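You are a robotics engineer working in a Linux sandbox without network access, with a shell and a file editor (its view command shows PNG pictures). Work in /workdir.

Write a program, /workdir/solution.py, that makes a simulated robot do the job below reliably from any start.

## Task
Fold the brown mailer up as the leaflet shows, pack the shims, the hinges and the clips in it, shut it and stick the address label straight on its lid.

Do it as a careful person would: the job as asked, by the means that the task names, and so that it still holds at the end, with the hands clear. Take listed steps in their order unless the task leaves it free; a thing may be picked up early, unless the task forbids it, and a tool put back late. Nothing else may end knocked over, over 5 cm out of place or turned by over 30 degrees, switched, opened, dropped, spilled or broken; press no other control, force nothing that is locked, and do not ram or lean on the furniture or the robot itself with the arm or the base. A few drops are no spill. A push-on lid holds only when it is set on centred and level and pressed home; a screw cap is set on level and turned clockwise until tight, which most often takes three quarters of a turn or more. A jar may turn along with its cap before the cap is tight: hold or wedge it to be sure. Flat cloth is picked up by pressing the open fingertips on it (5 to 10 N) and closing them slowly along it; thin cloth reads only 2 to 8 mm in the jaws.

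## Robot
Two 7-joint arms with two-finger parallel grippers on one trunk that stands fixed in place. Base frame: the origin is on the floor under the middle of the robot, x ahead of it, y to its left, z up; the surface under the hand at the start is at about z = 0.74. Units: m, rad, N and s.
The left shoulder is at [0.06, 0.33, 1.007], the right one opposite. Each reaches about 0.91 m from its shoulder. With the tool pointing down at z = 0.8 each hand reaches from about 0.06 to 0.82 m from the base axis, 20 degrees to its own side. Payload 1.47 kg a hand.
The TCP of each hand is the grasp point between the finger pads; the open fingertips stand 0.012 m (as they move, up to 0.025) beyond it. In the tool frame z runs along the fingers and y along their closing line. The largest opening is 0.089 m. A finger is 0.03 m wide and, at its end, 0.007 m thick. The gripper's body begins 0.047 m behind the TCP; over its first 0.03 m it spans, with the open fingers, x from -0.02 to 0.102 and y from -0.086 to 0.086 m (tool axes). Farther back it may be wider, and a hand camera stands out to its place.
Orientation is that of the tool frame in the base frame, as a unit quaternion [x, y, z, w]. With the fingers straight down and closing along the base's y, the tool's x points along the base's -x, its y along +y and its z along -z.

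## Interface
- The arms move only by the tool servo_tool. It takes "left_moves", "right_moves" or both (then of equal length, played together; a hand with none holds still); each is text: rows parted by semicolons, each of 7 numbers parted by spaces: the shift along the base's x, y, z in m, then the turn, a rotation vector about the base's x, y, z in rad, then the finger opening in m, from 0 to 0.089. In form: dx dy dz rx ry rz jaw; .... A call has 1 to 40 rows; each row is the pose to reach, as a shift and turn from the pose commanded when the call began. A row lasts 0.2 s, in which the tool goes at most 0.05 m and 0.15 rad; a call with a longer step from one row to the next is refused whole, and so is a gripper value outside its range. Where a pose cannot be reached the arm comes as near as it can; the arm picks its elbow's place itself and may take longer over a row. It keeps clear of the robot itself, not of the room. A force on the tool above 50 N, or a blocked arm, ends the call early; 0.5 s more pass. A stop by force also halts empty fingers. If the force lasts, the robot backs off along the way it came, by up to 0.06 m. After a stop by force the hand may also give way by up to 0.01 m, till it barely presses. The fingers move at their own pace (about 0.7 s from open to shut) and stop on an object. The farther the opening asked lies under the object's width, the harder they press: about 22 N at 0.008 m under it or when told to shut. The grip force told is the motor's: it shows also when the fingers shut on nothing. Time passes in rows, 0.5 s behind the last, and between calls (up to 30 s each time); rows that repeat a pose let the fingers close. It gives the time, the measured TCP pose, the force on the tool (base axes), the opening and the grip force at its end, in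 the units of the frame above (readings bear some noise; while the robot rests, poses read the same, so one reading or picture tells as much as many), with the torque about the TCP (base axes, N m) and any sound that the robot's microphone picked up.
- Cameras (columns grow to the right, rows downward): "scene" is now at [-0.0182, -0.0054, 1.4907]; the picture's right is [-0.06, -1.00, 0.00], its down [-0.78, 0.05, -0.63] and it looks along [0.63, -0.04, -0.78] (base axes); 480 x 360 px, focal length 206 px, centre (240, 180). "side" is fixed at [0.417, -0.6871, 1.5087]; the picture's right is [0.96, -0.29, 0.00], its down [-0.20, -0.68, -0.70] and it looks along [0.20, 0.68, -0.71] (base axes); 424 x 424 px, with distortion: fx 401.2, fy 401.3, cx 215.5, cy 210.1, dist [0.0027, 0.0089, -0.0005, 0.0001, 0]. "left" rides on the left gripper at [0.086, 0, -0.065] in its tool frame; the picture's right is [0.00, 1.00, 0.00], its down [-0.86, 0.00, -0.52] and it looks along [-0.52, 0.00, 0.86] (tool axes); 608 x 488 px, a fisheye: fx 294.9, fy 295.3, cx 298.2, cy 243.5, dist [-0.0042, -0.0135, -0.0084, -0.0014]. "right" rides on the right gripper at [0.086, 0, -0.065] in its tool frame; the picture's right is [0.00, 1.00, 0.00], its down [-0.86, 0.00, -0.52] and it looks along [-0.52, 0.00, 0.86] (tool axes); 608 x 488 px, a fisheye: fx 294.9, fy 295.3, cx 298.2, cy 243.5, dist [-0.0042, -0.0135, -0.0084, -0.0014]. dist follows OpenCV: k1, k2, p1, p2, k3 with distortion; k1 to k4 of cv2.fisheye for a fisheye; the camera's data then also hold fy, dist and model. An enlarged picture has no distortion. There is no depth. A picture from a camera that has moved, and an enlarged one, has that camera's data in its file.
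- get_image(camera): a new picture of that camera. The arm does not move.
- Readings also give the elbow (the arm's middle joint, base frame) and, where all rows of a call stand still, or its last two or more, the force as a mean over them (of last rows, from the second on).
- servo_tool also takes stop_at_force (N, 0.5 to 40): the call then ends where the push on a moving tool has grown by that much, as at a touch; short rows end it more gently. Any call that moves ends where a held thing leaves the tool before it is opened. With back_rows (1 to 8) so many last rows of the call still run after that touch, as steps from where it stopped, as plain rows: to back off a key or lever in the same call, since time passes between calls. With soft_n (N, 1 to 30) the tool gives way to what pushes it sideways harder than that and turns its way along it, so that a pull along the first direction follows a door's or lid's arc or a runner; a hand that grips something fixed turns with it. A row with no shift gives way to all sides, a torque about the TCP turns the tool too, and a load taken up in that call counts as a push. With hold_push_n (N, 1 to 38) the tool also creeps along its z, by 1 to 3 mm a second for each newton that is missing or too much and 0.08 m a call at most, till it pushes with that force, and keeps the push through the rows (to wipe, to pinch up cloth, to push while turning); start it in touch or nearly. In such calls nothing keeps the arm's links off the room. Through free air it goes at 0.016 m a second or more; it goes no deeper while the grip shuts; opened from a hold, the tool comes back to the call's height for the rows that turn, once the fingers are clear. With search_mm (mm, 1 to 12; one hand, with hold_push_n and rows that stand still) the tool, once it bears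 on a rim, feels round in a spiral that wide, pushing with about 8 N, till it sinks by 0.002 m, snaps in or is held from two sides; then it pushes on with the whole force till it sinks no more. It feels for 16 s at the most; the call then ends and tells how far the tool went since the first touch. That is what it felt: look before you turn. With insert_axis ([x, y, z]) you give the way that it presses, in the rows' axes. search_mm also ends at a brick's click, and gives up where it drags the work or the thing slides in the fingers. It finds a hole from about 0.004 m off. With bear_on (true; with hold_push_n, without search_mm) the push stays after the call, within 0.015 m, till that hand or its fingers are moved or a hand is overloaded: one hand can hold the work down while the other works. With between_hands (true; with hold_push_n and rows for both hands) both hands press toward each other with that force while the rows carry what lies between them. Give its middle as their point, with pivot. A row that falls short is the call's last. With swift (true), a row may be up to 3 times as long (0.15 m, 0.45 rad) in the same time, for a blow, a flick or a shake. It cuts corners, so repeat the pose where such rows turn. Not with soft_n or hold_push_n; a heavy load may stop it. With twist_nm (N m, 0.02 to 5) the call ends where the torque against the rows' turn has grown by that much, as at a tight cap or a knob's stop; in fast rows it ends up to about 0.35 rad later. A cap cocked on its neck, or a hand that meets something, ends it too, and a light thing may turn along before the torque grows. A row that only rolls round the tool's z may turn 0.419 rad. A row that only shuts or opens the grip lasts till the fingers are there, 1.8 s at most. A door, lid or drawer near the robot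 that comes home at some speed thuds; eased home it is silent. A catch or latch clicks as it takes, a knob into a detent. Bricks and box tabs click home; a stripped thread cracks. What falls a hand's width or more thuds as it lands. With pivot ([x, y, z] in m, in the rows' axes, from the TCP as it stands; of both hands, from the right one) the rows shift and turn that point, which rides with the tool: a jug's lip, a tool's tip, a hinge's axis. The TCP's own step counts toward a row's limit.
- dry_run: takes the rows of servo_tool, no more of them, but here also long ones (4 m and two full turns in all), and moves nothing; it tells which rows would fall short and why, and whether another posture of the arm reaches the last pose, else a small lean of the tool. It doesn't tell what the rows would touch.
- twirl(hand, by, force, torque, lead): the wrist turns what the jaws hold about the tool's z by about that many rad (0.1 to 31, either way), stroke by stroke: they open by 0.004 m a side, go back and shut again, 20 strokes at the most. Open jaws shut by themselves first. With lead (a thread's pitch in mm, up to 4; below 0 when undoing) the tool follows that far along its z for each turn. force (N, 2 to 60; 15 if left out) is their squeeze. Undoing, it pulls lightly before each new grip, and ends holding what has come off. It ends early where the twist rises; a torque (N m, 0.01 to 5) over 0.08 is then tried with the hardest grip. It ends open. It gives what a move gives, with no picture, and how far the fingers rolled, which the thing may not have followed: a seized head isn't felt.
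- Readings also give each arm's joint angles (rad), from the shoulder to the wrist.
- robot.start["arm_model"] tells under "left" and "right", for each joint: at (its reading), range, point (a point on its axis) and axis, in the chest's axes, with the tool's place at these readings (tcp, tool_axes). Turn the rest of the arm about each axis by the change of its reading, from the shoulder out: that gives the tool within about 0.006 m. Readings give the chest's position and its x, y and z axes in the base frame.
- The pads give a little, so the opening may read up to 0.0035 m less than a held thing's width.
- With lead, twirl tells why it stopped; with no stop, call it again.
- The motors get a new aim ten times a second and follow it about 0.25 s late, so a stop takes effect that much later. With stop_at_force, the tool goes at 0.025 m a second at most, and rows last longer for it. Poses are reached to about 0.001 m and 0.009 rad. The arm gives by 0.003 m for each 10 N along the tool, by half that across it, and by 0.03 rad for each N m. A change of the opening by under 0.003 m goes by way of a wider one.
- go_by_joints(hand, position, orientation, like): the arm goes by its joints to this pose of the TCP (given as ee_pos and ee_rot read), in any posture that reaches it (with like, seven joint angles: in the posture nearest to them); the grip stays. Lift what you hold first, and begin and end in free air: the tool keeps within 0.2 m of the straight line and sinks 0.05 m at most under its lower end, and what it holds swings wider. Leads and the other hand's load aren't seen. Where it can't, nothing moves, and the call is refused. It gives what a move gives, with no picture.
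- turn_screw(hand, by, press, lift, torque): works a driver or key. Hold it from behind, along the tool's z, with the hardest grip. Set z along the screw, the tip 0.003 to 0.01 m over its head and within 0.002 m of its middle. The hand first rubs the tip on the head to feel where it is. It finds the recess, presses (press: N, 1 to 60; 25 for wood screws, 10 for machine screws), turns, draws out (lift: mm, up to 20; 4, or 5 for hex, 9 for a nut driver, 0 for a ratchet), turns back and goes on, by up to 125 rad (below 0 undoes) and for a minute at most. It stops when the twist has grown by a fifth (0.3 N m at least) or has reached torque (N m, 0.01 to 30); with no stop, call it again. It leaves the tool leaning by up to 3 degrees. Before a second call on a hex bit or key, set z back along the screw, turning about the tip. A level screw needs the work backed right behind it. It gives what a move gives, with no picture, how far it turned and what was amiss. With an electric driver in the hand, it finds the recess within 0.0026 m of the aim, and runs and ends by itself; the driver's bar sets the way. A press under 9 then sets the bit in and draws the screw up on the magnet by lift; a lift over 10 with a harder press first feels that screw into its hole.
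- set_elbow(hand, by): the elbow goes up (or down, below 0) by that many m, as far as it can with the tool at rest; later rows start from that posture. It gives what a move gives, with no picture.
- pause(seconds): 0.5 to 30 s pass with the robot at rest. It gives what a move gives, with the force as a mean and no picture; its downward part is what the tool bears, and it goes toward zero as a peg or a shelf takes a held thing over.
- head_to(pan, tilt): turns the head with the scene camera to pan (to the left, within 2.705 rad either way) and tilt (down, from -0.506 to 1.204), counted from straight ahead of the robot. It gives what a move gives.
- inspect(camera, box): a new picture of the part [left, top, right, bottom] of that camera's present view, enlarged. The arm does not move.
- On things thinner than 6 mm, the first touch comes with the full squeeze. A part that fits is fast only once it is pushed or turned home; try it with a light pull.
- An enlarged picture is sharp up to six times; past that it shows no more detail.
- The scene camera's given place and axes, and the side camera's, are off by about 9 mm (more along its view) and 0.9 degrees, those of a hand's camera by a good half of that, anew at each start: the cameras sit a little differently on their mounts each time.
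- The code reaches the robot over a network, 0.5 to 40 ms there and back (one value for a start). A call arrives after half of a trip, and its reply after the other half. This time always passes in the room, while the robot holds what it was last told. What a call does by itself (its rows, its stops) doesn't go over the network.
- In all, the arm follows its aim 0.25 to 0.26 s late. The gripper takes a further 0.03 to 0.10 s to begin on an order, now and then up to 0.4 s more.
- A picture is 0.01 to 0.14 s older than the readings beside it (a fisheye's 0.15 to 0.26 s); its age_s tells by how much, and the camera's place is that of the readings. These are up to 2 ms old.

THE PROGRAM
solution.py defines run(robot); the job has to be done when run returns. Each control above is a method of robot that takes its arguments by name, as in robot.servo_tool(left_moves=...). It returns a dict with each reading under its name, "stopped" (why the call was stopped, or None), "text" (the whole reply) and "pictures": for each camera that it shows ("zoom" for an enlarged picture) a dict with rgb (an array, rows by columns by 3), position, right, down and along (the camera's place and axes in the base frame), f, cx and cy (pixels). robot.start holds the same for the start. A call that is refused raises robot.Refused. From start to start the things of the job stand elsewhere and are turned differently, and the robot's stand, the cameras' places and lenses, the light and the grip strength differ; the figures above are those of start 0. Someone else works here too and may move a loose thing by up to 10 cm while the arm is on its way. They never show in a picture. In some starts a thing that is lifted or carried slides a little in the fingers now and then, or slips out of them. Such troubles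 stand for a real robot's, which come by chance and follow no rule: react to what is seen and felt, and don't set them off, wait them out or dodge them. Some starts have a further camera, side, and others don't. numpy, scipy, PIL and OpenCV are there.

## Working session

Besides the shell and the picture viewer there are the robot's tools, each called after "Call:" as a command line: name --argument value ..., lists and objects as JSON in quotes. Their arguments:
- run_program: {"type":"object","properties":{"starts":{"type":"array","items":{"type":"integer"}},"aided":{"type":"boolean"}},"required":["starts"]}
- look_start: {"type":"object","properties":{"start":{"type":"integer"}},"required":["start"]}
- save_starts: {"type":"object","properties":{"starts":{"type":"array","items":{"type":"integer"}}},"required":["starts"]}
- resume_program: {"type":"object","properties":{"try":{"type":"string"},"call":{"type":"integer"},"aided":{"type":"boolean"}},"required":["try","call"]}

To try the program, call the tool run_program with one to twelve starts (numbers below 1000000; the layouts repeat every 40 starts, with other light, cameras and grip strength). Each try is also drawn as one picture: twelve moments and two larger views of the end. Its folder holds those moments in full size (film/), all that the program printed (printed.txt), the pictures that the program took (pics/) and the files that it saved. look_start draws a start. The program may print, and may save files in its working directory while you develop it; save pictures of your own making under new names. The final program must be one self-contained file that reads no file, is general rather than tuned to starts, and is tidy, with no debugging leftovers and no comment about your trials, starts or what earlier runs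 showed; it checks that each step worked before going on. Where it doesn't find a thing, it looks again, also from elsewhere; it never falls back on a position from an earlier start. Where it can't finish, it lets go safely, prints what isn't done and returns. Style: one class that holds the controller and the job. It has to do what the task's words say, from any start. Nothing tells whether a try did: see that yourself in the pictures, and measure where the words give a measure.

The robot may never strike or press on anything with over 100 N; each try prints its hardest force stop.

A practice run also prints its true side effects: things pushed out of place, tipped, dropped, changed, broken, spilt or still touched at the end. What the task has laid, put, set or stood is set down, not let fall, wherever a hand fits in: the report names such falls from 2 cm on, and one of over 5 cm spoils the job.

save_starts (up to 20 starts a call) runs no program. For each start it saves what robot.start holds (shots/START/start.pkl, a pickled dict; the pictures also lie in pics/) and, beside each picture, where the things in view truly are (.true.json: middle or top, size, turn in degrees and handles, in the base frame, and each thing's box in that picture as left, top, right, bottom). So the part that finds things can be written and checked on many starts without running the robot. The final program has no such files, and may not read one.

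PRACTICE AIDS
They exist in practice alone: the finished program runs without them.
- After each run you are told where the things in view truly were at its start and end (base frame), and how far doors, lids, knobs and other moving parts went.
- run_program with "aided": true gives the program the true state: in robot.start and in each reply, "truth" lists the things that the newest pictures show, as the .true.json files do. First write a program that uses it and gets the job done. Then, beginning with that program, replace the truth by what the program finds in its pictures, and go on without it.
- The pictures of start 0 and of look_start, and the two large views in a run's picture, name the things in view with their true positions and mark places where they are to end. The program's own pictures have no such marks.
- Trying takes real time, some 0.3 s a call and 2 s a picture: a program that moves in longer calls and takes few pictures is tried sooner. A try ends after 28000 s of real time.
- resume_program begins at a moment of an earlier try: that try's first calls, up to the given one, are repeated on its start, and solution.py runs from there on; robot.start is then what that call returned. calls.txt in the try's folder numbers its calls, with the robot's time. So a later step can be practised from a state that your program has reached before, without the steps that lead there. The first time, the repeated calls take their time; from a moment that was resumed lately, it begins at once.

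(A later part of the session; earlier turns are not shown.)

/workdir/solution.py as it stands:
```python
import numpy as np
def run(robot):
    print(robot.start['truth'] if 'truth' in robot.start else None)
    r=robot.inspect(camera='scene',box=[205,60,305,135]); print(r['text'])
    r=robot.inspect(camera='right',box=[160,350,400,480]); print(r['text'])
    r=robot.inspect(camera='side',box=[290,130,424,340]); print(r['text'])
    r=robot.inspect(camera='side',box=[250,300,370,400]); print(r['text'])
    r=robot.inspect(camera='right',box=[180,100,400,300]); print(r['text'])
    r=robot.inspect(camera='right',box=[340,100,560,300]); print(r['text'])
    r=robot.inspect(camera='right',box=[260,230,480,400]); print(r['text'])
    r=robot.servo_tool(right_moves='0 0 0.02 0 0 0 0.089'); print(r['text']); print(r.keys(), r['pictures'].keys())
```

Call:
run_program --starts '[0]' --aided true

```text
start 0: the program ran to its end; ended at 1 s after 8 calls; force stops 0; side effects: none; picture: runs/003_start0/film.png
truly, at the start (base frame, m): brown mailer middle [0.518, -0.03, 0.741], turned -86.0 degrees; shims middle [0.638, 0.327, 0.748], turned 102.0 degrees; brown mailer inside top [0.522, -0.029, 0.743], turned -86.0 degrees; hinges middle [0.754, 0.154, 0.748], turned -61.0 degrees; clips middle [0.505, 0.257, 0.748], turned -161.0 degrees; address label middle [0.646, -0.402, 0.815], turned -117.0 degrees; brown mailer left inner wall middle [0.501, 0.182, 0.741], turned to 0.0 degrees (shut 90.0, open 0.0); brown mailer left wall top middle [0.504, 0.144, 0.741], turned to 0.0 degrees (shut 90.0, open 0.0); brown mailer left outer wall middle [0.507, 0.104, 0.741], turned to -0.0 degrees (shut 90.0, open 0.0); brown mailer left front ear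 middle [0.419, 0.083, 0.741], turned to -0.0 degrees (shut 90.0, open 0.0); brown mailer right front ear middle [0.437, -0.156, 0.741], turned to -0.0 degrees (shut 90.0, open 0.0); brown mailer left back ear middle [0.598, 0.096, 0.741], turned to 0.0 degrees (shut 90.0, open 0.0); brown mailer right outer wall middle [0.528, -0.164, 0.741], turned to -0.0 degrees (shut 90.0, open 0.0); brown mailer right wall top middle [0.531, -0.203, 0.741], turned to 0.0 degrees (shut 90.0, open 0.0); brown mailer front wall middle [0.427, -0.037, 0.741], turned to 0.0 degrees (shut 90.0, open 0.0); brown mailer right inner wall middle [0.534, -0.242, 0.741], turned to 0.0 degrees (shut 90.0, open 0.0)
truly, at the end (base frame, m): brown mailer middle [0.518, -0.03, 0.741], turned -86.0 degrees; shims middle [0.638, 0.327, 0.748], turned 102.0 degrees; brown mailer inside top [0.522, -0.029, 0.743], turned -86.0 degrees; hinges middle [0.754, 0.154, 0.748], turned -61.0 degrees; clips middle [0.505, 0.257, 0.748], turned -161.0 degrees; address label middle [0.646, -0.402, 0.815], turned -117.0 degrees; brown mailer left inner wall middle [0.501, 0.182, 0.741], turned to 0.0 degrees (shut 90.0, open 0.0); brown mailer left wall top middle [0.504, 0.144, 0.741], turned to 0.0 degrees (shut 90.0, open 0.0); brown mailer left outer wall middle [0.507, 0.104, 0.741], turned to -0.0 degrees (shut 90.0, open 0.0); brown mailer left front ear middle [0.419, 0.083, 0.741], turned to -0.0 degrees (shut 90.0, open 0.0); brown mailer left back ear middle [0.598, 0.096, 0.741], turned to 0.0 degrees (shut 90.0, open 0.0); brown mailer right front ear middle [0.437, -0.156, 0.741], turned to -0.0 degrees (shut 90.0, open 0.0); brown mailer right outer wall middle [0.528, -0.164, 0.741], turned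 to -0.0 degrees (shut 90.0, open 0.0); brown mailer right wall top middle [0.531, -0.203, 0.741], turned to 0.0 degrees (shut 90.0, open 0.0); brown mailer front wall middle [0.427, -0.037, 0.741], turned to 0.0 degrees (shut 90.0, open 0.0); brown mailer right inner wall middle [0.534, -0.242, 0.741], turned to 0.0 degrees (shut 90.0, open 0.0)
truly, parts that move: brown mailer left inner wall turns from 90 (shut) to 0 (open) degrees: 0 at the start, 0 to 0 on the way, 0 at the end; brown mailer left wall top turns from 90 (shut) to 0 (open) degrees: 0 at the start, 0 to 0 on the way, 0 at the end; brown mailer left outer wall turns from 90 (shut) to 0 (open) degrees: -0 at the start, -0 to -0 on the way, -0 at the end; brown mailer left front ear turns from 90 (shut) to 0 (open) degrees: -0 at the start, -0 to -0 on the way, -0 at the end; brown mailer right front ear turns from 90 (shut) to 0 (open) degrees: -0 at the start, -0 to -0 on the way, -0 at the end; brown mailer left back ear turns from 90 (shut) to 0 (open) degrees: 0 at the start, 0 to 0 on the way, 0 at the end; brown mailer right outer wall turns from 90 (shut) to 0 (open) degrees: -0 at the start, -0 to -0 on the way, -0 at the end; brown mailer right wall top turns from 90 (shut) to 0 (open) degrees: 0 at the start, 0 to 0 on the way, 0 at the end
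is': [1.0, 0.08, 0.0], 'pivot': [0.603, 0.072, 0.741], 'now': 0.0, 'shut_open': [90.0, 0.0]}, {'name': 'brown mailer right outer wall', 'centre': [0.528, -0.164, 0.741], 'moves': 'turns', 'axis': [-1.0, -0.08, 0.0], 'pivot': [0.525, -0.128, 0.741], 'now': -0.0, 'shut_open': [90.0, 0.0]}, {'name': 'brown mailer right wall top', 'centre': [0.531, -0.203, 0.741], 'moves': 'turns', 'axis': [-1.0, -0.08, 0.0], 'pivot': [0.531, -0.2, 0.741], 'now': 0.0, 'shut_open': [90.0, 0.0]}, {'name': 'brown mailer front wall', 'centre': [0.427, -0.037, 0.741], 'moves': 'turns', 'axis': [-0.08, 1.0, 0.0], 'pivot': [0.463, -0.034, 0.741], 'now': 0.0, 'shut_open': [90.0, 0.0]}, {'name': 'brown mailer right inner wall', 'centre': [0.534, -0.242, 0.741], 'handles': [[0.536, -0.269, 0.741]], 'moves': 'turns', 'axis': [-1.0, -0.08, 0.0], 'pivot': [0.532, -0.206, 0.741], 'now': 0.0, 'shut_open': [90.0, 0.0]}]
4.80 times; it has an f, cx and cy of its own
1.73 times; it has an f, cx and cy of its own
2.02 times; it has an f, cx and cy of its own
3.53 times; it has an f, cx and cy of its own
2.39 times; it has an f, cx and cy of its own
1.50 times; it has an f, cx and cy of its own
2.14 times; it has an f, cx and cy of its own
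clock: 0.9
left_ee_pos: [0.454, 0.1936, 0.976]
left_ee_rot: [0.0, 1.0, 0.0, 0.0]
left_ft_force: [-0.5, 0.1, -0.3]
left_moment: [-0.03, -0.01, -0.02]
left_gripper_width: 0.0888
left_gripper_force: 0.0
left_joint angles: [0.599, -0.185, -0.251, 2.208, -0.051, 1.114, -2.765]
left_elbow: [0.0625, 0.3436, 1.3037]
right_ee_pos: [0.4382, -0.148, 1.0415]
right_ee_rot: [0.0, 1.0, 0.0, 0.0]
right_ft_force: [-0.7, -0.1, -0.7]
right_moment: [-0.02, 0.0, -0.01]
right_gripper_width: 0.0887
right_gripper_force: 0.1
right_joint angles: [1.45, -0.333, -0.867, 2.033, -0.26, 1.335, -2.47]
right_elbow: [0.0888, -0.3967, 1.2953]
right joints allow a turn about the tool's z of: [5.76, -1.222]
chest position: [0.0001, -0.0, 1.0069]
chest axes: [[1.0, 0.0, 0.0], [0.0, 1.0, 0.0], [0.0, 0.0, 1.0]]
head pan, tilt: [-0.065, 0.892]
dict_keys(['stopped', 'text', 'clock', 'left_ee_pos', 'left_ee_rot', 'left_ft_force', 'left_moment', 'left_gripper_width', 'left_gripper_force', 'left_joint angles', 'left_elbow', 'right_ee_pos', 'right_ee_rot', 'right_ft_force', 'right_moment', 'right_gripper_width', 'right_gripper_force', 'right_joint angles', 'right_elbow', "right joints allow a turn about the tool's z of", 'chest position', 'chest axes', 'head pan, tilt', 'truth', 'pictures']) dict_keys([])
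```

View /workdir/tmp/ov1.png

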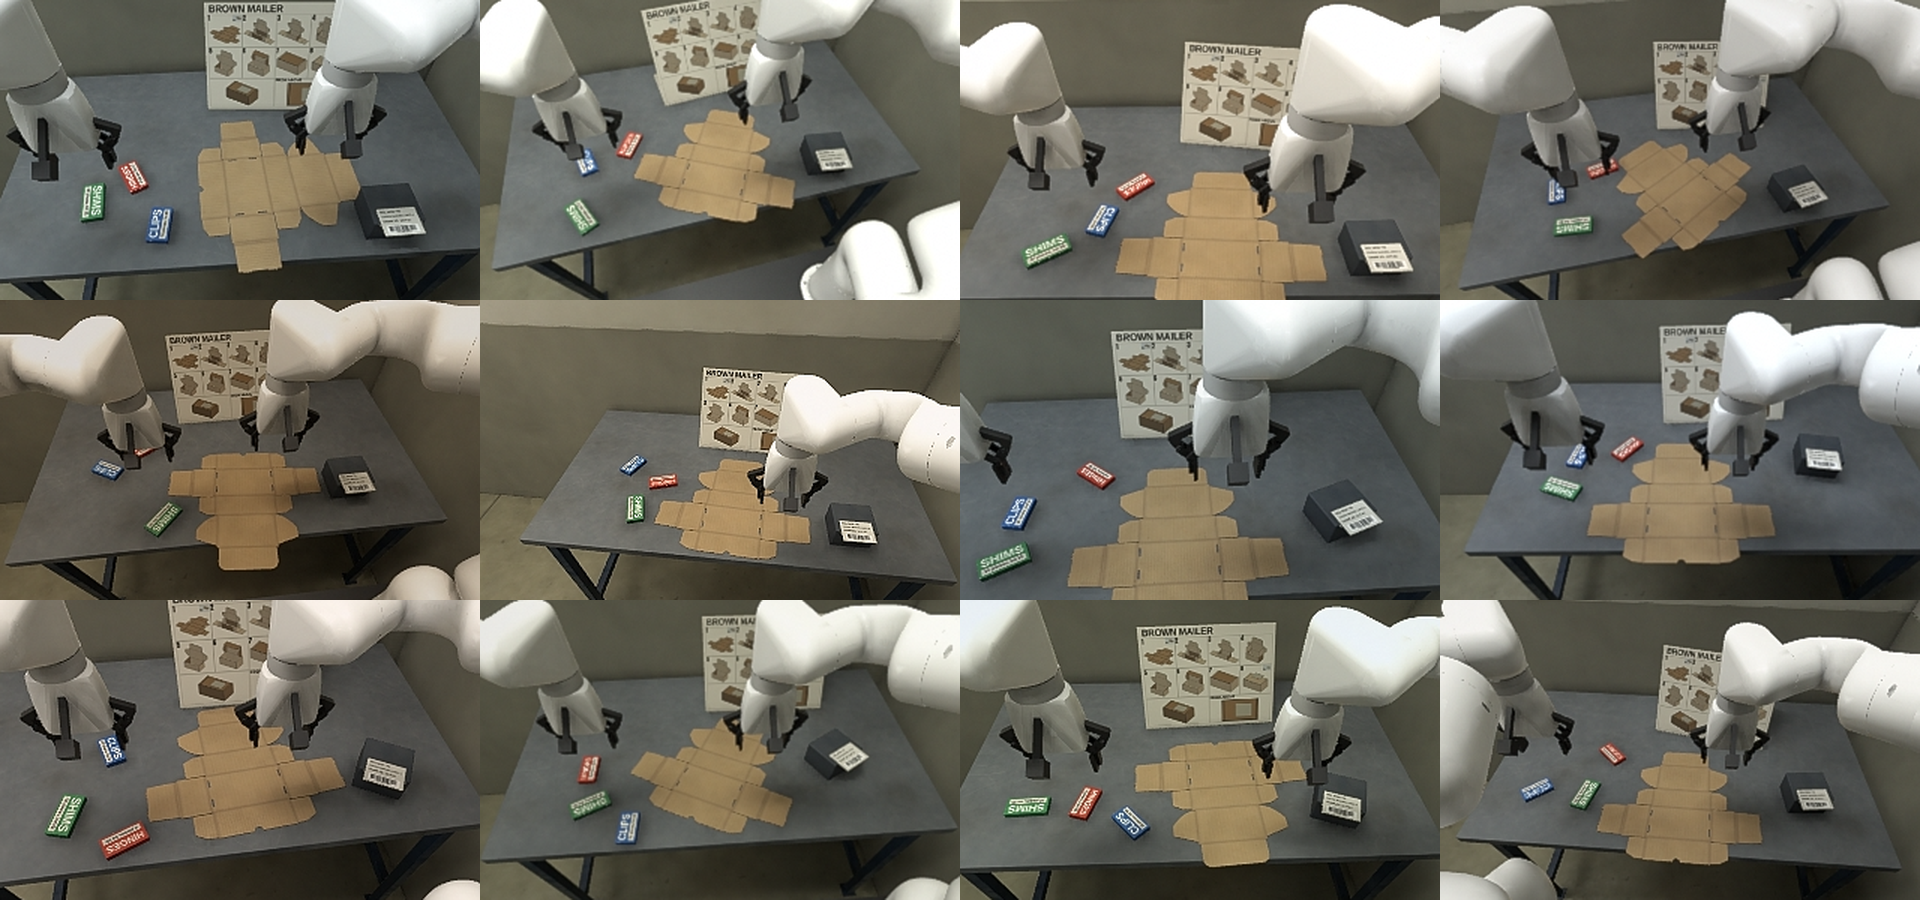

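```bash
cd /workdir; ls -R runs/003_start0 | head -60; cat runs/003_start0/calls.txt; cat runs/003_start0/printed.txt | head -c 6000; cat runs/003_start0/pics/*zoom*.json | head -c 1500
```

```text
runs/003_start0:
calls.txt
film
film.png
pics
printed.txt
solution.py

runs/003_start0/film:
00_0s.png
01_0s.png
02_0s.png
03_0s.png
04_0s.png
05_0s.png
06_1s.png
07_1s.png
08_1s.png
09_1s.png
10_1s.png
11_1s.png

runs/003_start0/pics:
000_left.json
000_left.png
000_right.json
000_right.png
000_scene.json
000_scene.png
000_side.json
000_side.png
001_zoom.json
001_zoom.png
002_zoom.json
002_zoom.png
003_zoom.json
003_zoom.png
004_zoom.json
004_zoom.png
005_zoom.json
005_zoom.png
006_zoom.json
006_zoom.png
007_zoom.json
007_zoom.png
1 0.1 s inspect
2 0.1 s inspect
3 0.1 s inspect
4 0.1 s inspect
5 0.2 s inspect
6 0.2 s inspect
7 0.2 s inspect
8 0.9 s servo_tool
[{'name': 'brown mailer', 'centre': [0.518, -0.03, 0.741], 'size': [0.196, 0.111, 0.003], 'yaw': -86.0, 'tilt': 0, 'foot_top_z': [0.74, 0.743]}, {'name': 'shims', 'centre': [0.638, 0.327, 0.748], 'size': [0.11, 0.054, 0.016], 'yaw': 102.0, 'tilt': 0, 'foot_top_z': [0.74, 0.756]}, {'name': 'brown mailer inside', 'top': [0.522, -0.029, 0.743], 'size': [0.152, 0.084], 'yaw': -86.0}, {'name': 'hinges', 'centre': [0.754, 0.154, 0.748], 'size': [0.1, 0.05, 0.016], 'yaw': -61.0, 'tilt': 0, 'foot_top_z': [0.74, 0.756]}, {'name': 'clips', 'centre': [0.505, 0.257, 0.748], 'size': [0.095, 0.052, 0.016], 'yaw': -161.0, 'tilt': 0, 'foot_top_z': [0.74, 0.756]}, {'name': 'address label', 'centre': [0.646, -0.402, 0.815], 'size': [0.09, 0.07, 0.0], 'yaw': -117.0, 'tilt': 0, 'foot_top_z': [0.815, 0.816]}, {'name': 'brown mailer left inner wall', 'centre': [0.501, 0.182, 0.741], 'handles': [[0.499, 0.21, 0.741]], 'moves': 'turns', 'axis':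 [1.0, 0.08, 0.0], 'pivot': [0.504, 0.147, 0.741], 'now': 0.0, 'shut_open': [90.0, 0.0]}, {'name': 'brown mailer left wall top', 'centre': [0.504, 0.144, 0.741], 'moves': 'turns', 'axis': [1.0, 0.08, 0.0], 'pivot': [0.505, 0.14, 0.741], 'now': 0.0, 'shut_open': [90.0, 0.0]}, {'name': 'brown mailer left outer wall', 'centre': [0.507, 0.104, 0.741], 'moves': 'turns', 'axis': [1.0, 0.08, 0.0], 'pivot': [0.51, 0.068, 0.741], 'now': -0.0, 'shut_open': [90.0, 0.0]}, {'name': 'brown mailer left front ear', 'centre': [0.419, 0.083, 0.741], 'handles': [[0.421, 0.102, 0.741]], 'moves': 'turns', 'axis': [1.0, 0.08, 0.0], 'pivot': [0.419, 0.058, 0.741], 'now': -0.0, 'shut_open': [90.0, 0.0]}, {'name': 'brown mailer right front ear', 'centre': [0.437, -0.156, 0.741], 'handles': [[0.443, -0.174, 0.741]], 'moves': 'turns', 'axis': [-1.0, -0.08, 0.0], 'pivot': [0.433, -0.132, 0.741], 'now': -0.0, 'shut_open': [90.0, 0.0]}, {'name': 'brown mailer left back ear', 'centre': [0.598, 0.096, 0.741], 'handles': [[0.593, 0.115, 0.741]], 'moves': 'turns', 'axis': [1.0, 0.08, 0.0], 'pivot': [0.603, 0.072, 0.741], 'now': 0.0, 'shut_open': [90.0, 0.0]}, {'name': 'brown mailer right outer wall', 'centre': [0.528, -0.164, 0.741], 'moves': 'turns', 'axis': [-1.0, -0.08, 0.0], 'pivot': [0.525, -0.128, 0.741], 'now': -0.0, 'shut_open': [90.0, 0.0]}, {'name': 'brown mailer right wall top', 'centre': [0.531, -0.203, 0.741], 'moves': 'turns', 'axis': [-1.0, -0.08, 0.0], 'pivot': [0.531, -0.2, 0.741], 'now': 0.0, 'shut_open': [90.0, 0.0]}, {'name': 'brown mailer front wall', 'centre': [0.427, -0.037, 0.741], 'moves': 'turns', 'axis': [-0.08, 1.0, 0.0], 'pivot': [0.463, -0.034, 0.741], 'now': 0.0, 'shut_open': [90.0, 0.0]}, {'name': 'brown mailer right inner wall', 'centre': [0.534, -0.242, 0.741], 'handles':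 [[0.536, -0.269, 0.741]], 'moves': 'turns', 'axis': [-1.0, -0.08, 0.0], 'pivot': [0.532, -0.206, 0.741], 'now': 0.0, 'shut_open': [90.0, 0.0]}]
4.80 times; it has an f, cx and cy of its own
1.73 times; it has an f, cx and cy of its own
2.02 times; it has an f, cx and cy of its own
3.53 times; it has an f, cx and cy of its own
2.39 times; it has an f, cx and cy of its own
1.50 times; it has an f, cx and cy of its own
2.14 times; it has an f, cx and cy of its own
clock: 0.9
left_ee_pos: [0.454, 0.1936, 0.976]
left_ee_rot: [0.0, 1.0, 0.0, 0.0]
left_ft_force: [-0.5, 0.1, -0.3]
left_moment: [-0.03, -0.01, -0.02]
left_gripper_width: 0.0888
left_gripper_force: 0.0
left_joint angles: [0.599, -0.185, -0.251, 2.208, -0.051, 1.114, -2.765]
left_elbow: [0.0625, 0.3436, 1.3037]
right_ee_pos: [0.4382, -0.148, 1.0415]
right_ee_rot: [0.0, 1.0, 0.0, 0.0]
right_ft_force: [-0.7, -0.1, -0.7]
right_moment: [-0.02, 0.0, -0.01]
right_gripper_width: 0.0887
right_gripper_force: 0.1
right_joint angles: [1.45, -0.333, -0.867, 2.033, -0.26, 1.335, -2.47]
right_elbow: [0.0888, -0.3967, 1.2953]
right joints allow a turn about the tool's z of: [5.76, -1.222]
chest position: [0.0001, -0.0, 1.0069]
chest axes: [[1.0, 0.0, 0.0], [0.0, 1.0, 0.0], [0.0, 0.0, 1.0]]
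head pan, tilt: [-0.065, 0.892]
dict_keys(['stopped', 'text', 'clock', 'left_ee_pos', 'left_ee_rot', 'left_ft_force', 'left_moment', 'left_gripper_width', 'left_gripper_force', 'left_joint angles', 'left_elbow', 'right_ee_pos', 'right_ee_rot', 'right_ft_force', 'right_moment', 'right_gripper_width', 'right_gripper_force', 'right_joint angles', 'right_elbow', "right joints allow a turn about the tool's z of", 'chest position', 'chest axes', 'head pan, tilt', 'truth', 'pictures']) dict_keys([])
{"position": [-0.0182, -0.0054, 1.4907], "right": [-0.064, -0.998, 0.0], "down": [-0.7767, 0.0498, -0.6279], "along": [0.6266, -0.0402, -0.7783], "f": 991.4, "cx": 168.0, "cy": 576.0, "age_s": 0.037}{"position": [0.3521, -0.1471, 1.0856], "right": [-0.0012, 1.0, -0.0008], "down": [0.8561, 0.0015, 0.5169], "along": [0.5169, -0.0, -0.8561], "f": 511.3, "cx": 359.7, "cy": -100.3, "age_s": 0.184}{"position": [0.417, -0.6871, 1.5087], "right": [0.958, -0.2868, 0.0], "down": [-0.2035, -0.6797, -0.7046], "along": [0.2021, 0.675, -0.7096], "f": 810.5, "cx": -13.7, "cy": 161.6, "age_s": 0.038}{"position": [0.417, -0.6871, 1.5087], "right": [0.958, -0.2868, 0.0], "down": [-0.2035, -0.6797, -0.7046], "along": [0.2021, 0.675, -0.7096], "f": 1418.1, "cx": -121.9, "cy": -282.3, "age_s": 0.025}{"position": [0.3521, -0.1471, 1.0856], "right": [-0.0012, 1.0, -0.0008], "down": [0.8561, 0.0015, 0.5169], "along": [0.5169, -0.0, -0.8561], "f": 706.2, "cx": 329.2, "cy": 431.0, "age_s": 0.167}{"position": [0.3521, -0.1471, 1.0856], "right": [-0.0012, 1.0, -0.0008], "down": [0.8561, 0.0015, 0.5169], "along": [0.5169, -0.0, -0.8561], "f": 441.6, "cx": -63.7, "cy": 425.7, "age_s": 0.154}{"position": [0.3521, -0.1471, 1.0856], "right": [-0.0012, 1.0, -0.0008], "down": [0.8561, 0.0015, 0.5169], "along": [0.5169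, -0.0, -0.8561], "f": 632.2, "cx": 91.3, "cy": 98.4, "age_s": 0.184}
```

View /workdir/runs/003_start0/film.png

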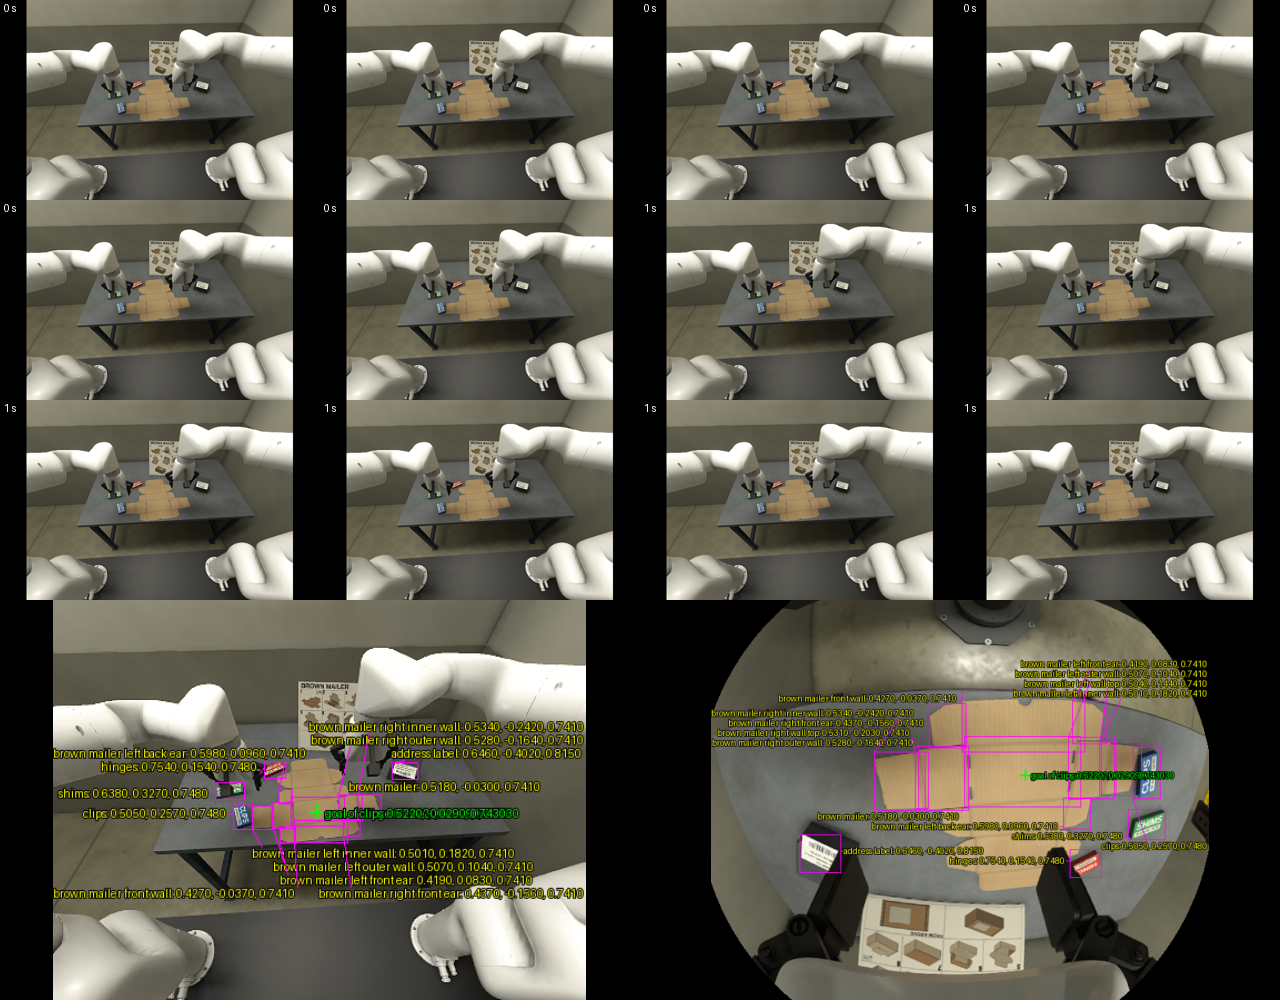

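```bash
cd /workdir; cat > mont.py <<'E'
import sys
from PIL import Image, ImageDraw
def mont(files,out,cols=3,w=None):
    ims=[Image.open(f).convert('RGB') for f in files]
    if w: ims=[i.resize((w,int(i.height*w/i.width)),Image.LANCZOS) for i in ims]
    W=max(i.width for i in ims);H=max(i.height for i in ims)
    cols=min(cols,len(ims))
    M=Image.new('RGB',(W*cols,H*((len(ims)+cols-1)//cols)))
    for k,i in enumerate(ims):
        M.paste(i,((k%cols)*W,(k//cols)*H))
        ImageDraw.Draw(M).text(((k%cols)*W+3,(k//cols)*H+3),files[k].split('/')[-1],fill=(255,255,0))
    M.save(out)
if __name__=='__main__':
    mont(sys.argv[4:],sys.argv[1],int(sys.argv[2]),int(sys.argv[3]) or None)
E
python3 mont.py tmp/m.png 3 0 runs/003_start0/pics/00[1-7]_zoom.png
```

```text
(no output)
```

View /workdir/tmp/m.png

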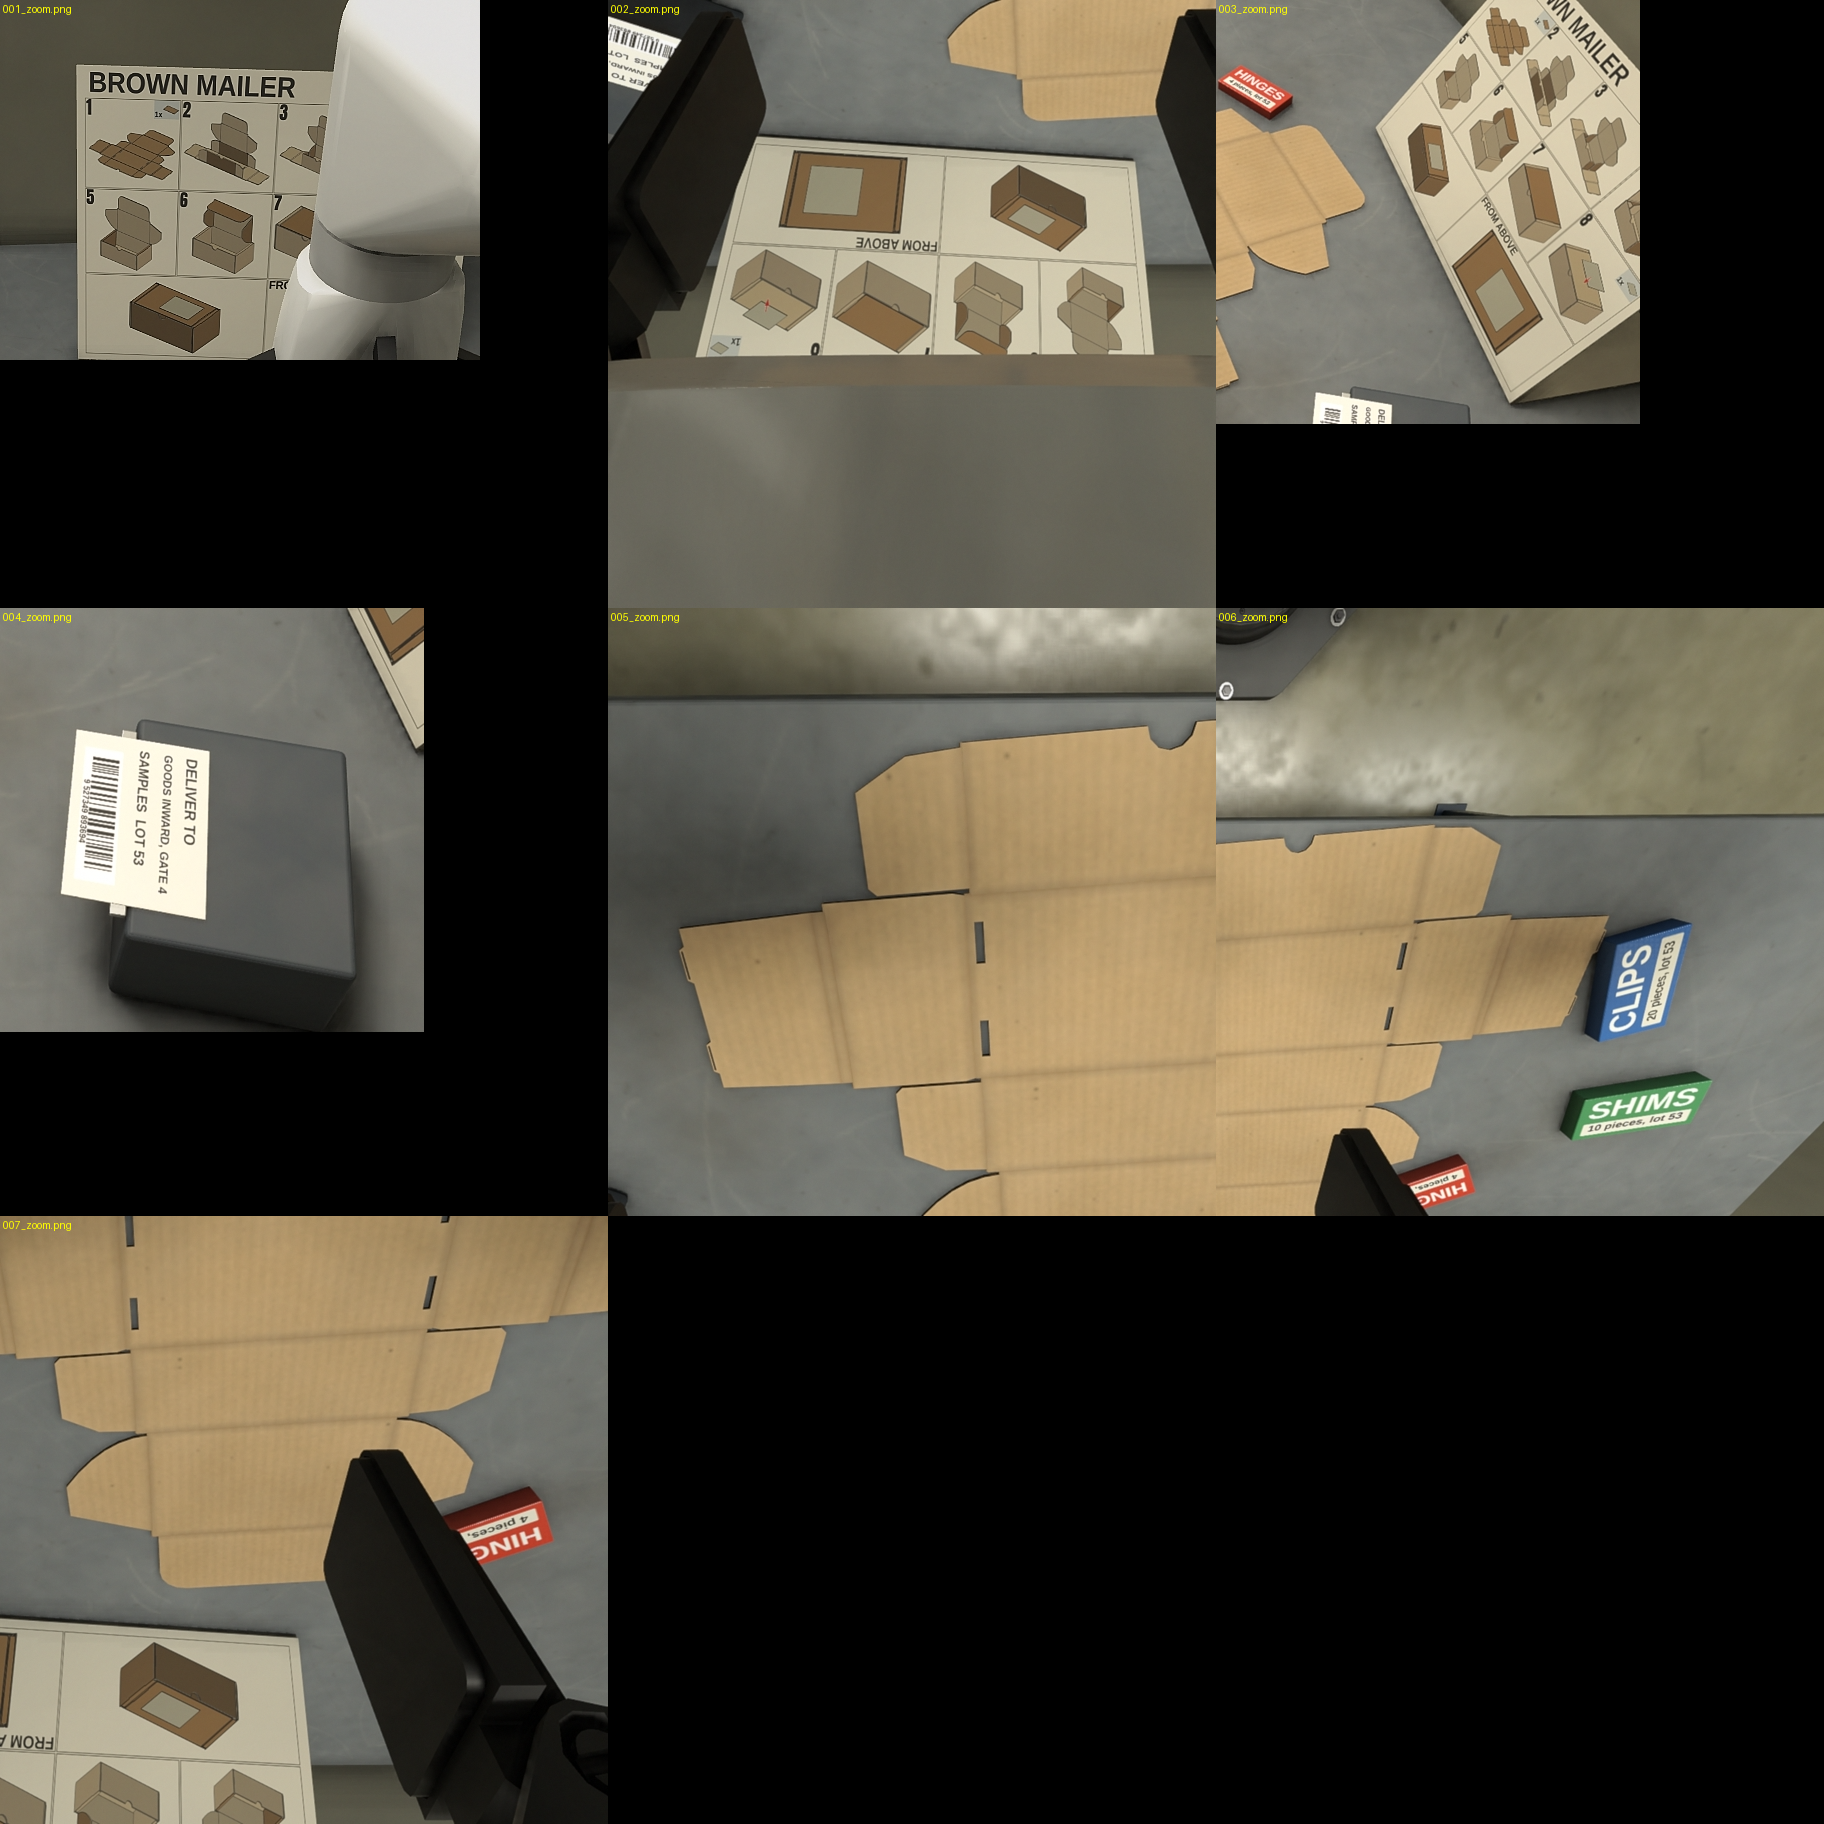

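```bash
cd /workdir; cat > lib.py <<'E'
import numpy as np, cv2
from scipy.spatial.transform import Rotation as Rot, Slerp
def Rz(a): return Rot.from_rotvec([0,0,a]).as_matrix()
def Rv(v): return Rot.from_rotvec(v).as_matrix()
DOWN=np.diag([-1.,1,-1])
class C:
    def __init__(s,robot):
        s.r=robot; s.last=robot.start
        s.cmd={}
        for h in ('left','right'):
            s.sync(h)
            s.cmd[h][2]=s.last[h+'_gripper_width']
    def pose(s,h):
        return np.array(s.last[h+'_ee_pos']),Rot.from_quat(s.last[h+'_ee_rot']).as_matrix()
    def sync(s,h):
        p,R=s.pose(h); j=s.cmd[h][2] if h in s.cmd else 0.089
        s.cmd[h]=[p,R,j]
    def go(s,speed=0.04,turn=0.12,hold=0,**kw):
        paths={h:kw.pop(h) for h in ('left','right') if h in kw}
        paths={h:([v] if isinstance(v,tuple) else v) for h,v in paths.items()}
        n=len(next(iter(paths.values())))
        rows={h:[] for h in paths}; cur={h:list(s.cmd[h]) for h in paths}
        for k in range(n):
            tg={h:[cur[h][i] if paths[h][k][i] is None else paths[h][k][i] for i in range(3)] for h in paths}
            m=1
            for h in paths:
                m=max(m,np.linalg.norm(np.array(tg[h][0])-cur[h][0])/speed,Rot.from_matrix(tg[h][1]@cur[h][1].T).magnitude()/turn)
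            m=int(np.ceil(m-1e-6))
            for h in paths:
                rv=Rot.from_matrix(tg[h][1]@cur[h][1].T).as_rotvec()
                for i in range(1,m+1):
                    rows[h].append([cur[h][0]+(np.array(tg[h][0])-cur[h][0])*i/m,Rv(rv*i/m)@cur[h][1],tg[h][2]])
                cur[h]=rows[h][-1]
        for h in paths: rows[h]+= [rows[h][-1]]*hold
        N=len(next(iter(rows.values())))
        i=0
        while i<N:
            j=i
            while j<N and j-i<40 and all(Rot.from_matrix(rows[h][j][1]@s.cmd[h][1].T).magnitude()<2.9 for h in rows): j+=1
            a={}
            for h in rows:
                a[h+'_moves']='; '.join(' '.join('%.5f'%v for v in [*(p-s.cmd[h][0]),*Rot.from_matrix(R@s.cmd[h][1].T).as_rotvec(),g]) for p,R,g in rows[h][i:j])
            s.last=s.r.servo_tool(**a,**kw)
            for h in rows: s.cmd[h]=list(rows[h][j-1])
            if s.last['stopped']:
                print('STOP',s.last['stopped'])
                for h in rows: s.sync(h)
                break
            i=j
        return s.last
    def show(s,tag=''):
        for h in ('left','right'):
            p,R=s.pose(h)
            print(tag,h,'err',np.round(1000*(p-s.cmd[h][0]),1),np.round(Rot.from_matrix(R@s.cmd[h][1].T).as_rotvec(),3),'F',s.last[h+'_ft_force'],'w',s.last[h+'_gripper_width'],'q',s.last[h+'_joint angles'])
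E
cat > build.sh <<'E'
#!/bin/bash
cat lib.py $1 > solution.py
E
chmod +x build.sh
cat > e1.py <<'E'
def run(robot):
    c=C(robot)
    c.go(right=([0.45,-0.4,1.0],DOWN,0.089),left=([0.45,0.35,1.0],DOWN,0.089)); c.show()
    robot.get_image(camera='scene')
    for b in ([220,70,262,102],[256,70,298,102],[220,96,262,128],[256,96,298,128],[215,112,300,145]):
        robot.inspect(camera='scene',box=b)
    # hands look at each other
    Rl=np.array([[0,0,1],[1,0,0],[0,-1,0.]]).T
    Rl=np.column_stack([np.cross([1,0,0],[0,-1,0]),[1,0,0],[0,-1,0]])
    print(Rl)
    Rl=Rv([-np.pi/2,0,0])@Rz(-np.pi/2)@DOWN
    print(Rl)
    c.go(left=([0.45,0.1,1.05],Rl,0.089)); c.show()
    print(c.last['text'])
    robot.get_image(camera='scene')
    robot.inspect(camera='scene',box=[150,80,270,170])
    robot.inspect(camera='side',box=[0,0,212,212])
E
./build.sh e1.py
```

```text
(no output)
```

Call:
run_program --starts '[0]'

```text
start 0: the program ran to its end; ended at 5 s after 11 calls; force stops 0; side effects: none; picture: runs/004_start0/film.png
truly, at the start (base frame, m): brown mailer middle [0.518, -0.03, 0.741], turned -86.0 degrees; shims middle [0.638, 0.327, 0.748], turned 102.0 degrees; brown mailer inside top [0.522, -0.029, 0.743], turned -86.0 degrees; hinges middle [0.754, 0.154, 0.748], turned -61.0 degrees; clips middle [0.505, 0.257, 0.748], turned -161.0 degrees; address label middle [0.646, -0.402, 0.815], turned -117.0 degrees; brown mailer left inner wall middle [0.501, 0.182, 0.741], turned to 0.0 degrees (shut 90.0, open 0.0); brown mailer left wall top middle [0.504, 0.144, 0.741], turned to 0.0 degrees (shut 90.0, open 0.0); brown mailer left outer wall middle [0.507, 0.104, 0.741], turned to -0.0 degrees (shut 90.0, open 0.0); brown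 mailer left front ear middle [0.419, 0.083, 0.741], turned to -0.0 degrees (shut 90.0, open 0.0); brown mailer right front ear middle [0.437, -0.156, 0.741], turned to -0.0 degrees (shut 90.0, open 0.0); brown mailer left back ear middle [0.598, 0.096, 0.741], turned to 0.0 degrees (shut 90.0, open 0.0); brown mailer right outer wall middle [0.528, -0.164, 0.741], turned to -0.0 degrees (shut 90.0, open 0.0); brown mailer right wall top middle [0.531, -0.203, 0.741], turned to 0.0 degrees (shut 90.0, open 0.0); brown mailer front wall middle [0.427, -0.037, 0.741], turned to 0.0 degrees (shut 90.0, open 0.0); brown mailer right inner wall middle [0.534, -0.242, 0.741], turned to 0.0 degrees (shut 90.0, open 0.0)
truly, at the end (base frame, m): brown mailer middle [0.518, -0.03, 0.741], turned -86.0 degrees; shims middle [0.638, 0.327, 0.748], turned 102.0 degrees; brown mailer inside top [0.522, -0.029, 0.743], turned -86.0 degrees; hinges middle [0.754, 0.154, 0.748], turned -61.0 degrees; clips middle [0.505, 0.257, 0.748], turned -161.0 degrees; address label middle [0.646, -0.402, 0.815], turned -117.0 degrees; brown mailer left inner wall middle [0.501, 0.182, 0.741], turned to 0.0 degrees (shut 90.0, open 0.0); brown mailer left wall top middle [0.504, 0.144, 0.741], turned to 0.0 degrees (shut 90.0, open 0.0); brown mailer left outer wall middle [0.507, 0.104, 0.741], turned to -0.0 degrees (shut 90.0, open 0.0); brown mailer left front ear middle [0.419, 0.083, 0.741], turned to -0.0 degrees (shut 90.0, open 0.0); brown mailer right inner wall middle [0.534, -0.242, 0.741], turned to 0.0 degrees (shut 90.0, open 0.0); label feeder middle [0.689, -0.424, 0.777], turned -117.0 degrees; brown mailer right wall top middle [0.531, -0.203, 0.741], turned to 0.0 degrees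 (shut 90.0, open 0.0); brown mailer left back ear middle [0.598, 0.096, 0.741], turned to 0.0 degrees (shut 90.0, open 0.0); brown mailer right front ear middle [0.437, -0.156, 0.741], turned to -0.0 degrees (shut 90.0, open 0.0); brown mailer right outer wall middle [0.528, -0.164, 0.741], turned to -0.0 degrees (shut 90.0, open 0.0)
truly, parts that move: brown mailer left inner wall turns from 90 (shut) to 0 (open) degrees: 0 at the start, 0 to 0 on the way, 0 at the end; brown mailer left wall top turns from 90 (shut) to 0 (open) degrees: 0 at the start, 0 to 0 on the way, 0 at the end; brown mailer left outer wall turns from 90 (shut) to 0 (open) degrees: -0 at the start, -0 to -0 on the way, -0 at the end; brown mailer left front ear turns from 90 (shut) to 0 (open) degrees: -0 at the start, -0 to -0 on the way, -0 at the end; brown mailer right front ear turns from 90 (shut) to 0 (open) degrees: -0 at the start, -0 to -0 on the way, -0 at the end; brown mailer left back ear turns from 90 (shut) to 0 (open) degrees: 0 at the start, 0 to 0 on the way, 0 at the end; brown mailer right outer wall turns from 90 (shut) to 0 (open) degrees: -0 at the start, -0 to -0 on the way, -0 at the end; brown mailer right wall top turns from 90 (shut) to 0 (open) degrees: 0 at the start, 0 to 0 on the way, 0 at the end
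 left err [-0.8  0.3  0.2] [-0.002  0.     0.   ] F [-0.8, -0.1, -0.4] w 0.0888 q [0.445, -0.323, -0.445, 2.239, -0.145, 1.199, -3.067]
 right err [-1.1 -0.9 -1.1] [0.002 0.    0.002] F [-0.4, -1.1, 0.6] w 0.0887 q [1.124, -0.66, -1.052, 2.19, -0.572, 1.358, -2.829]
[[ 0  1  0]
 [ 0  0 -1]
 [-1  0  0]]
[[-2.22044605e-16  1.00000000e+00  0.00000000e+00]
 [ 2.22044605e-16  4.93038066e-32 -1.00000000e+00]
 [-1.00000000e+00 -2.22044605e-16 -2.22044605e-16]]
 left err [ -0.1  83.3 -15.8] [0.414 0.42  0.424] F [-0.8, -0.4, -1.0] w 0.0888 q [1.588, -2.019, -1.206, 2.571, -1.253, 1.084, -3.058]
 right err [-0.9 -0.7 -1. ] [0. 0. 0.] F [0.2, -0.2, -0.3] w 0.0887 q [1.124, -0.658, -1.051, 2.19, -0.574, 1.358, -2.826]
clock: 5.2
left_ee_pos: [0.4499, 0.1833, 1.0342]
left_ee_rot: [0.362, 0.775, -0.365, 0.367]
left_ft_force: [-0.8, -0.4, -1.0]
left_moment: [0.01, 0.01, 0.01]
left_gripper_width: 0.0888
left_gripper_force: 0.0
left_joint angles: [1.588, -2.019, -1.206, 2.571, -1.253, 1.084, -3.058]
left_elbow: [0.1134, 0.6005, 0.8965]
left hand out of reach, approached as far as the arm can: row 13 (row 13: joint 2, 7 at its end (1 is at the shoulder); short by 0.014 m and 0.14 rad)
right_ee_pos: [0.4491, -0.4007, 0.999]
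right_ee_rot: [0.0, 1.0, 0.0, 0.0]
right_ft_force: [0.2, -0.2, -0.3]
right_moment: [-0.01, 0.01, 0.01]
right_gripper_width: 0.0887
right_gripper_force: 0.2
right_joint angles: [1.124, -0.658, -1.051, 2.19, -0.574, 1.358, -2.826]
right_elbow: [0.0309, -0.4957, 1.2548]
left joints allow a turn about the tool's z of: [0.0, -6.283]
chest position: [0.0001, -0.0, 1.0069]
chest axes: [[1.0, -0.0001, 0.0], [0.0001, 1.0, 0.0], [0.0, 0.0, 1.0]]
head pan, tilt: [-0.065, 0.892]
```

```bash
cd /workdir; ls runs/004_start0/pics/*.png; python3 mont.py tmp/m.png 3 0 runs/004_start0/pics/00[2-6]_zoom.png runs/004_start0/pics/008_zoom.png
```

```text
runs/004_start0/pics/000_left.png
runs/004_start0/pics/000_right.png
runs/004_start0/pics/000_scene.png
runs/004_start0/pics/000_side.png
runs/004_start0/pics/002_scene.png
runs/004_start0/pics/003_zoom.png
runs/004_start0/pics/004_zoom.png
runs/004_start0/pics/005_zoom.png
runs/004_start0/pics/006_zoom.png
runs/004_start0/pics/007_zoom.png
runs/004_start0/pics/009_scene.png
runs/004_start0/pics/010_zoom.png
runs/004_start0/pics/011_zoom.pngTraceback (most recent call last):
  File "/workdir/mont.py", line 14, in <module>
    mont(sys.argv[4:],sys.argv[1],int(sys.argv[2]),int(sys.argv[3]) or None)
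    ~~~~^^^^^^^^^^^^^^^^^^^^^^^^^^^^^^^^^^^^^^^^^^^^^^^^^^^^^^^^^^^^^^^^^^^^
  File "/workdir/mont.py", line 4, in mont
    ims=[Image.open(f).convert('RGB') for f in files]
         ~~~~~~~~~~^^^
    fp = builtins.open(filename, "rb")
FileNotFoundError: [Errno 2] No such file or directory: 'runs/004_start0/pics/008_zoom.png'
```

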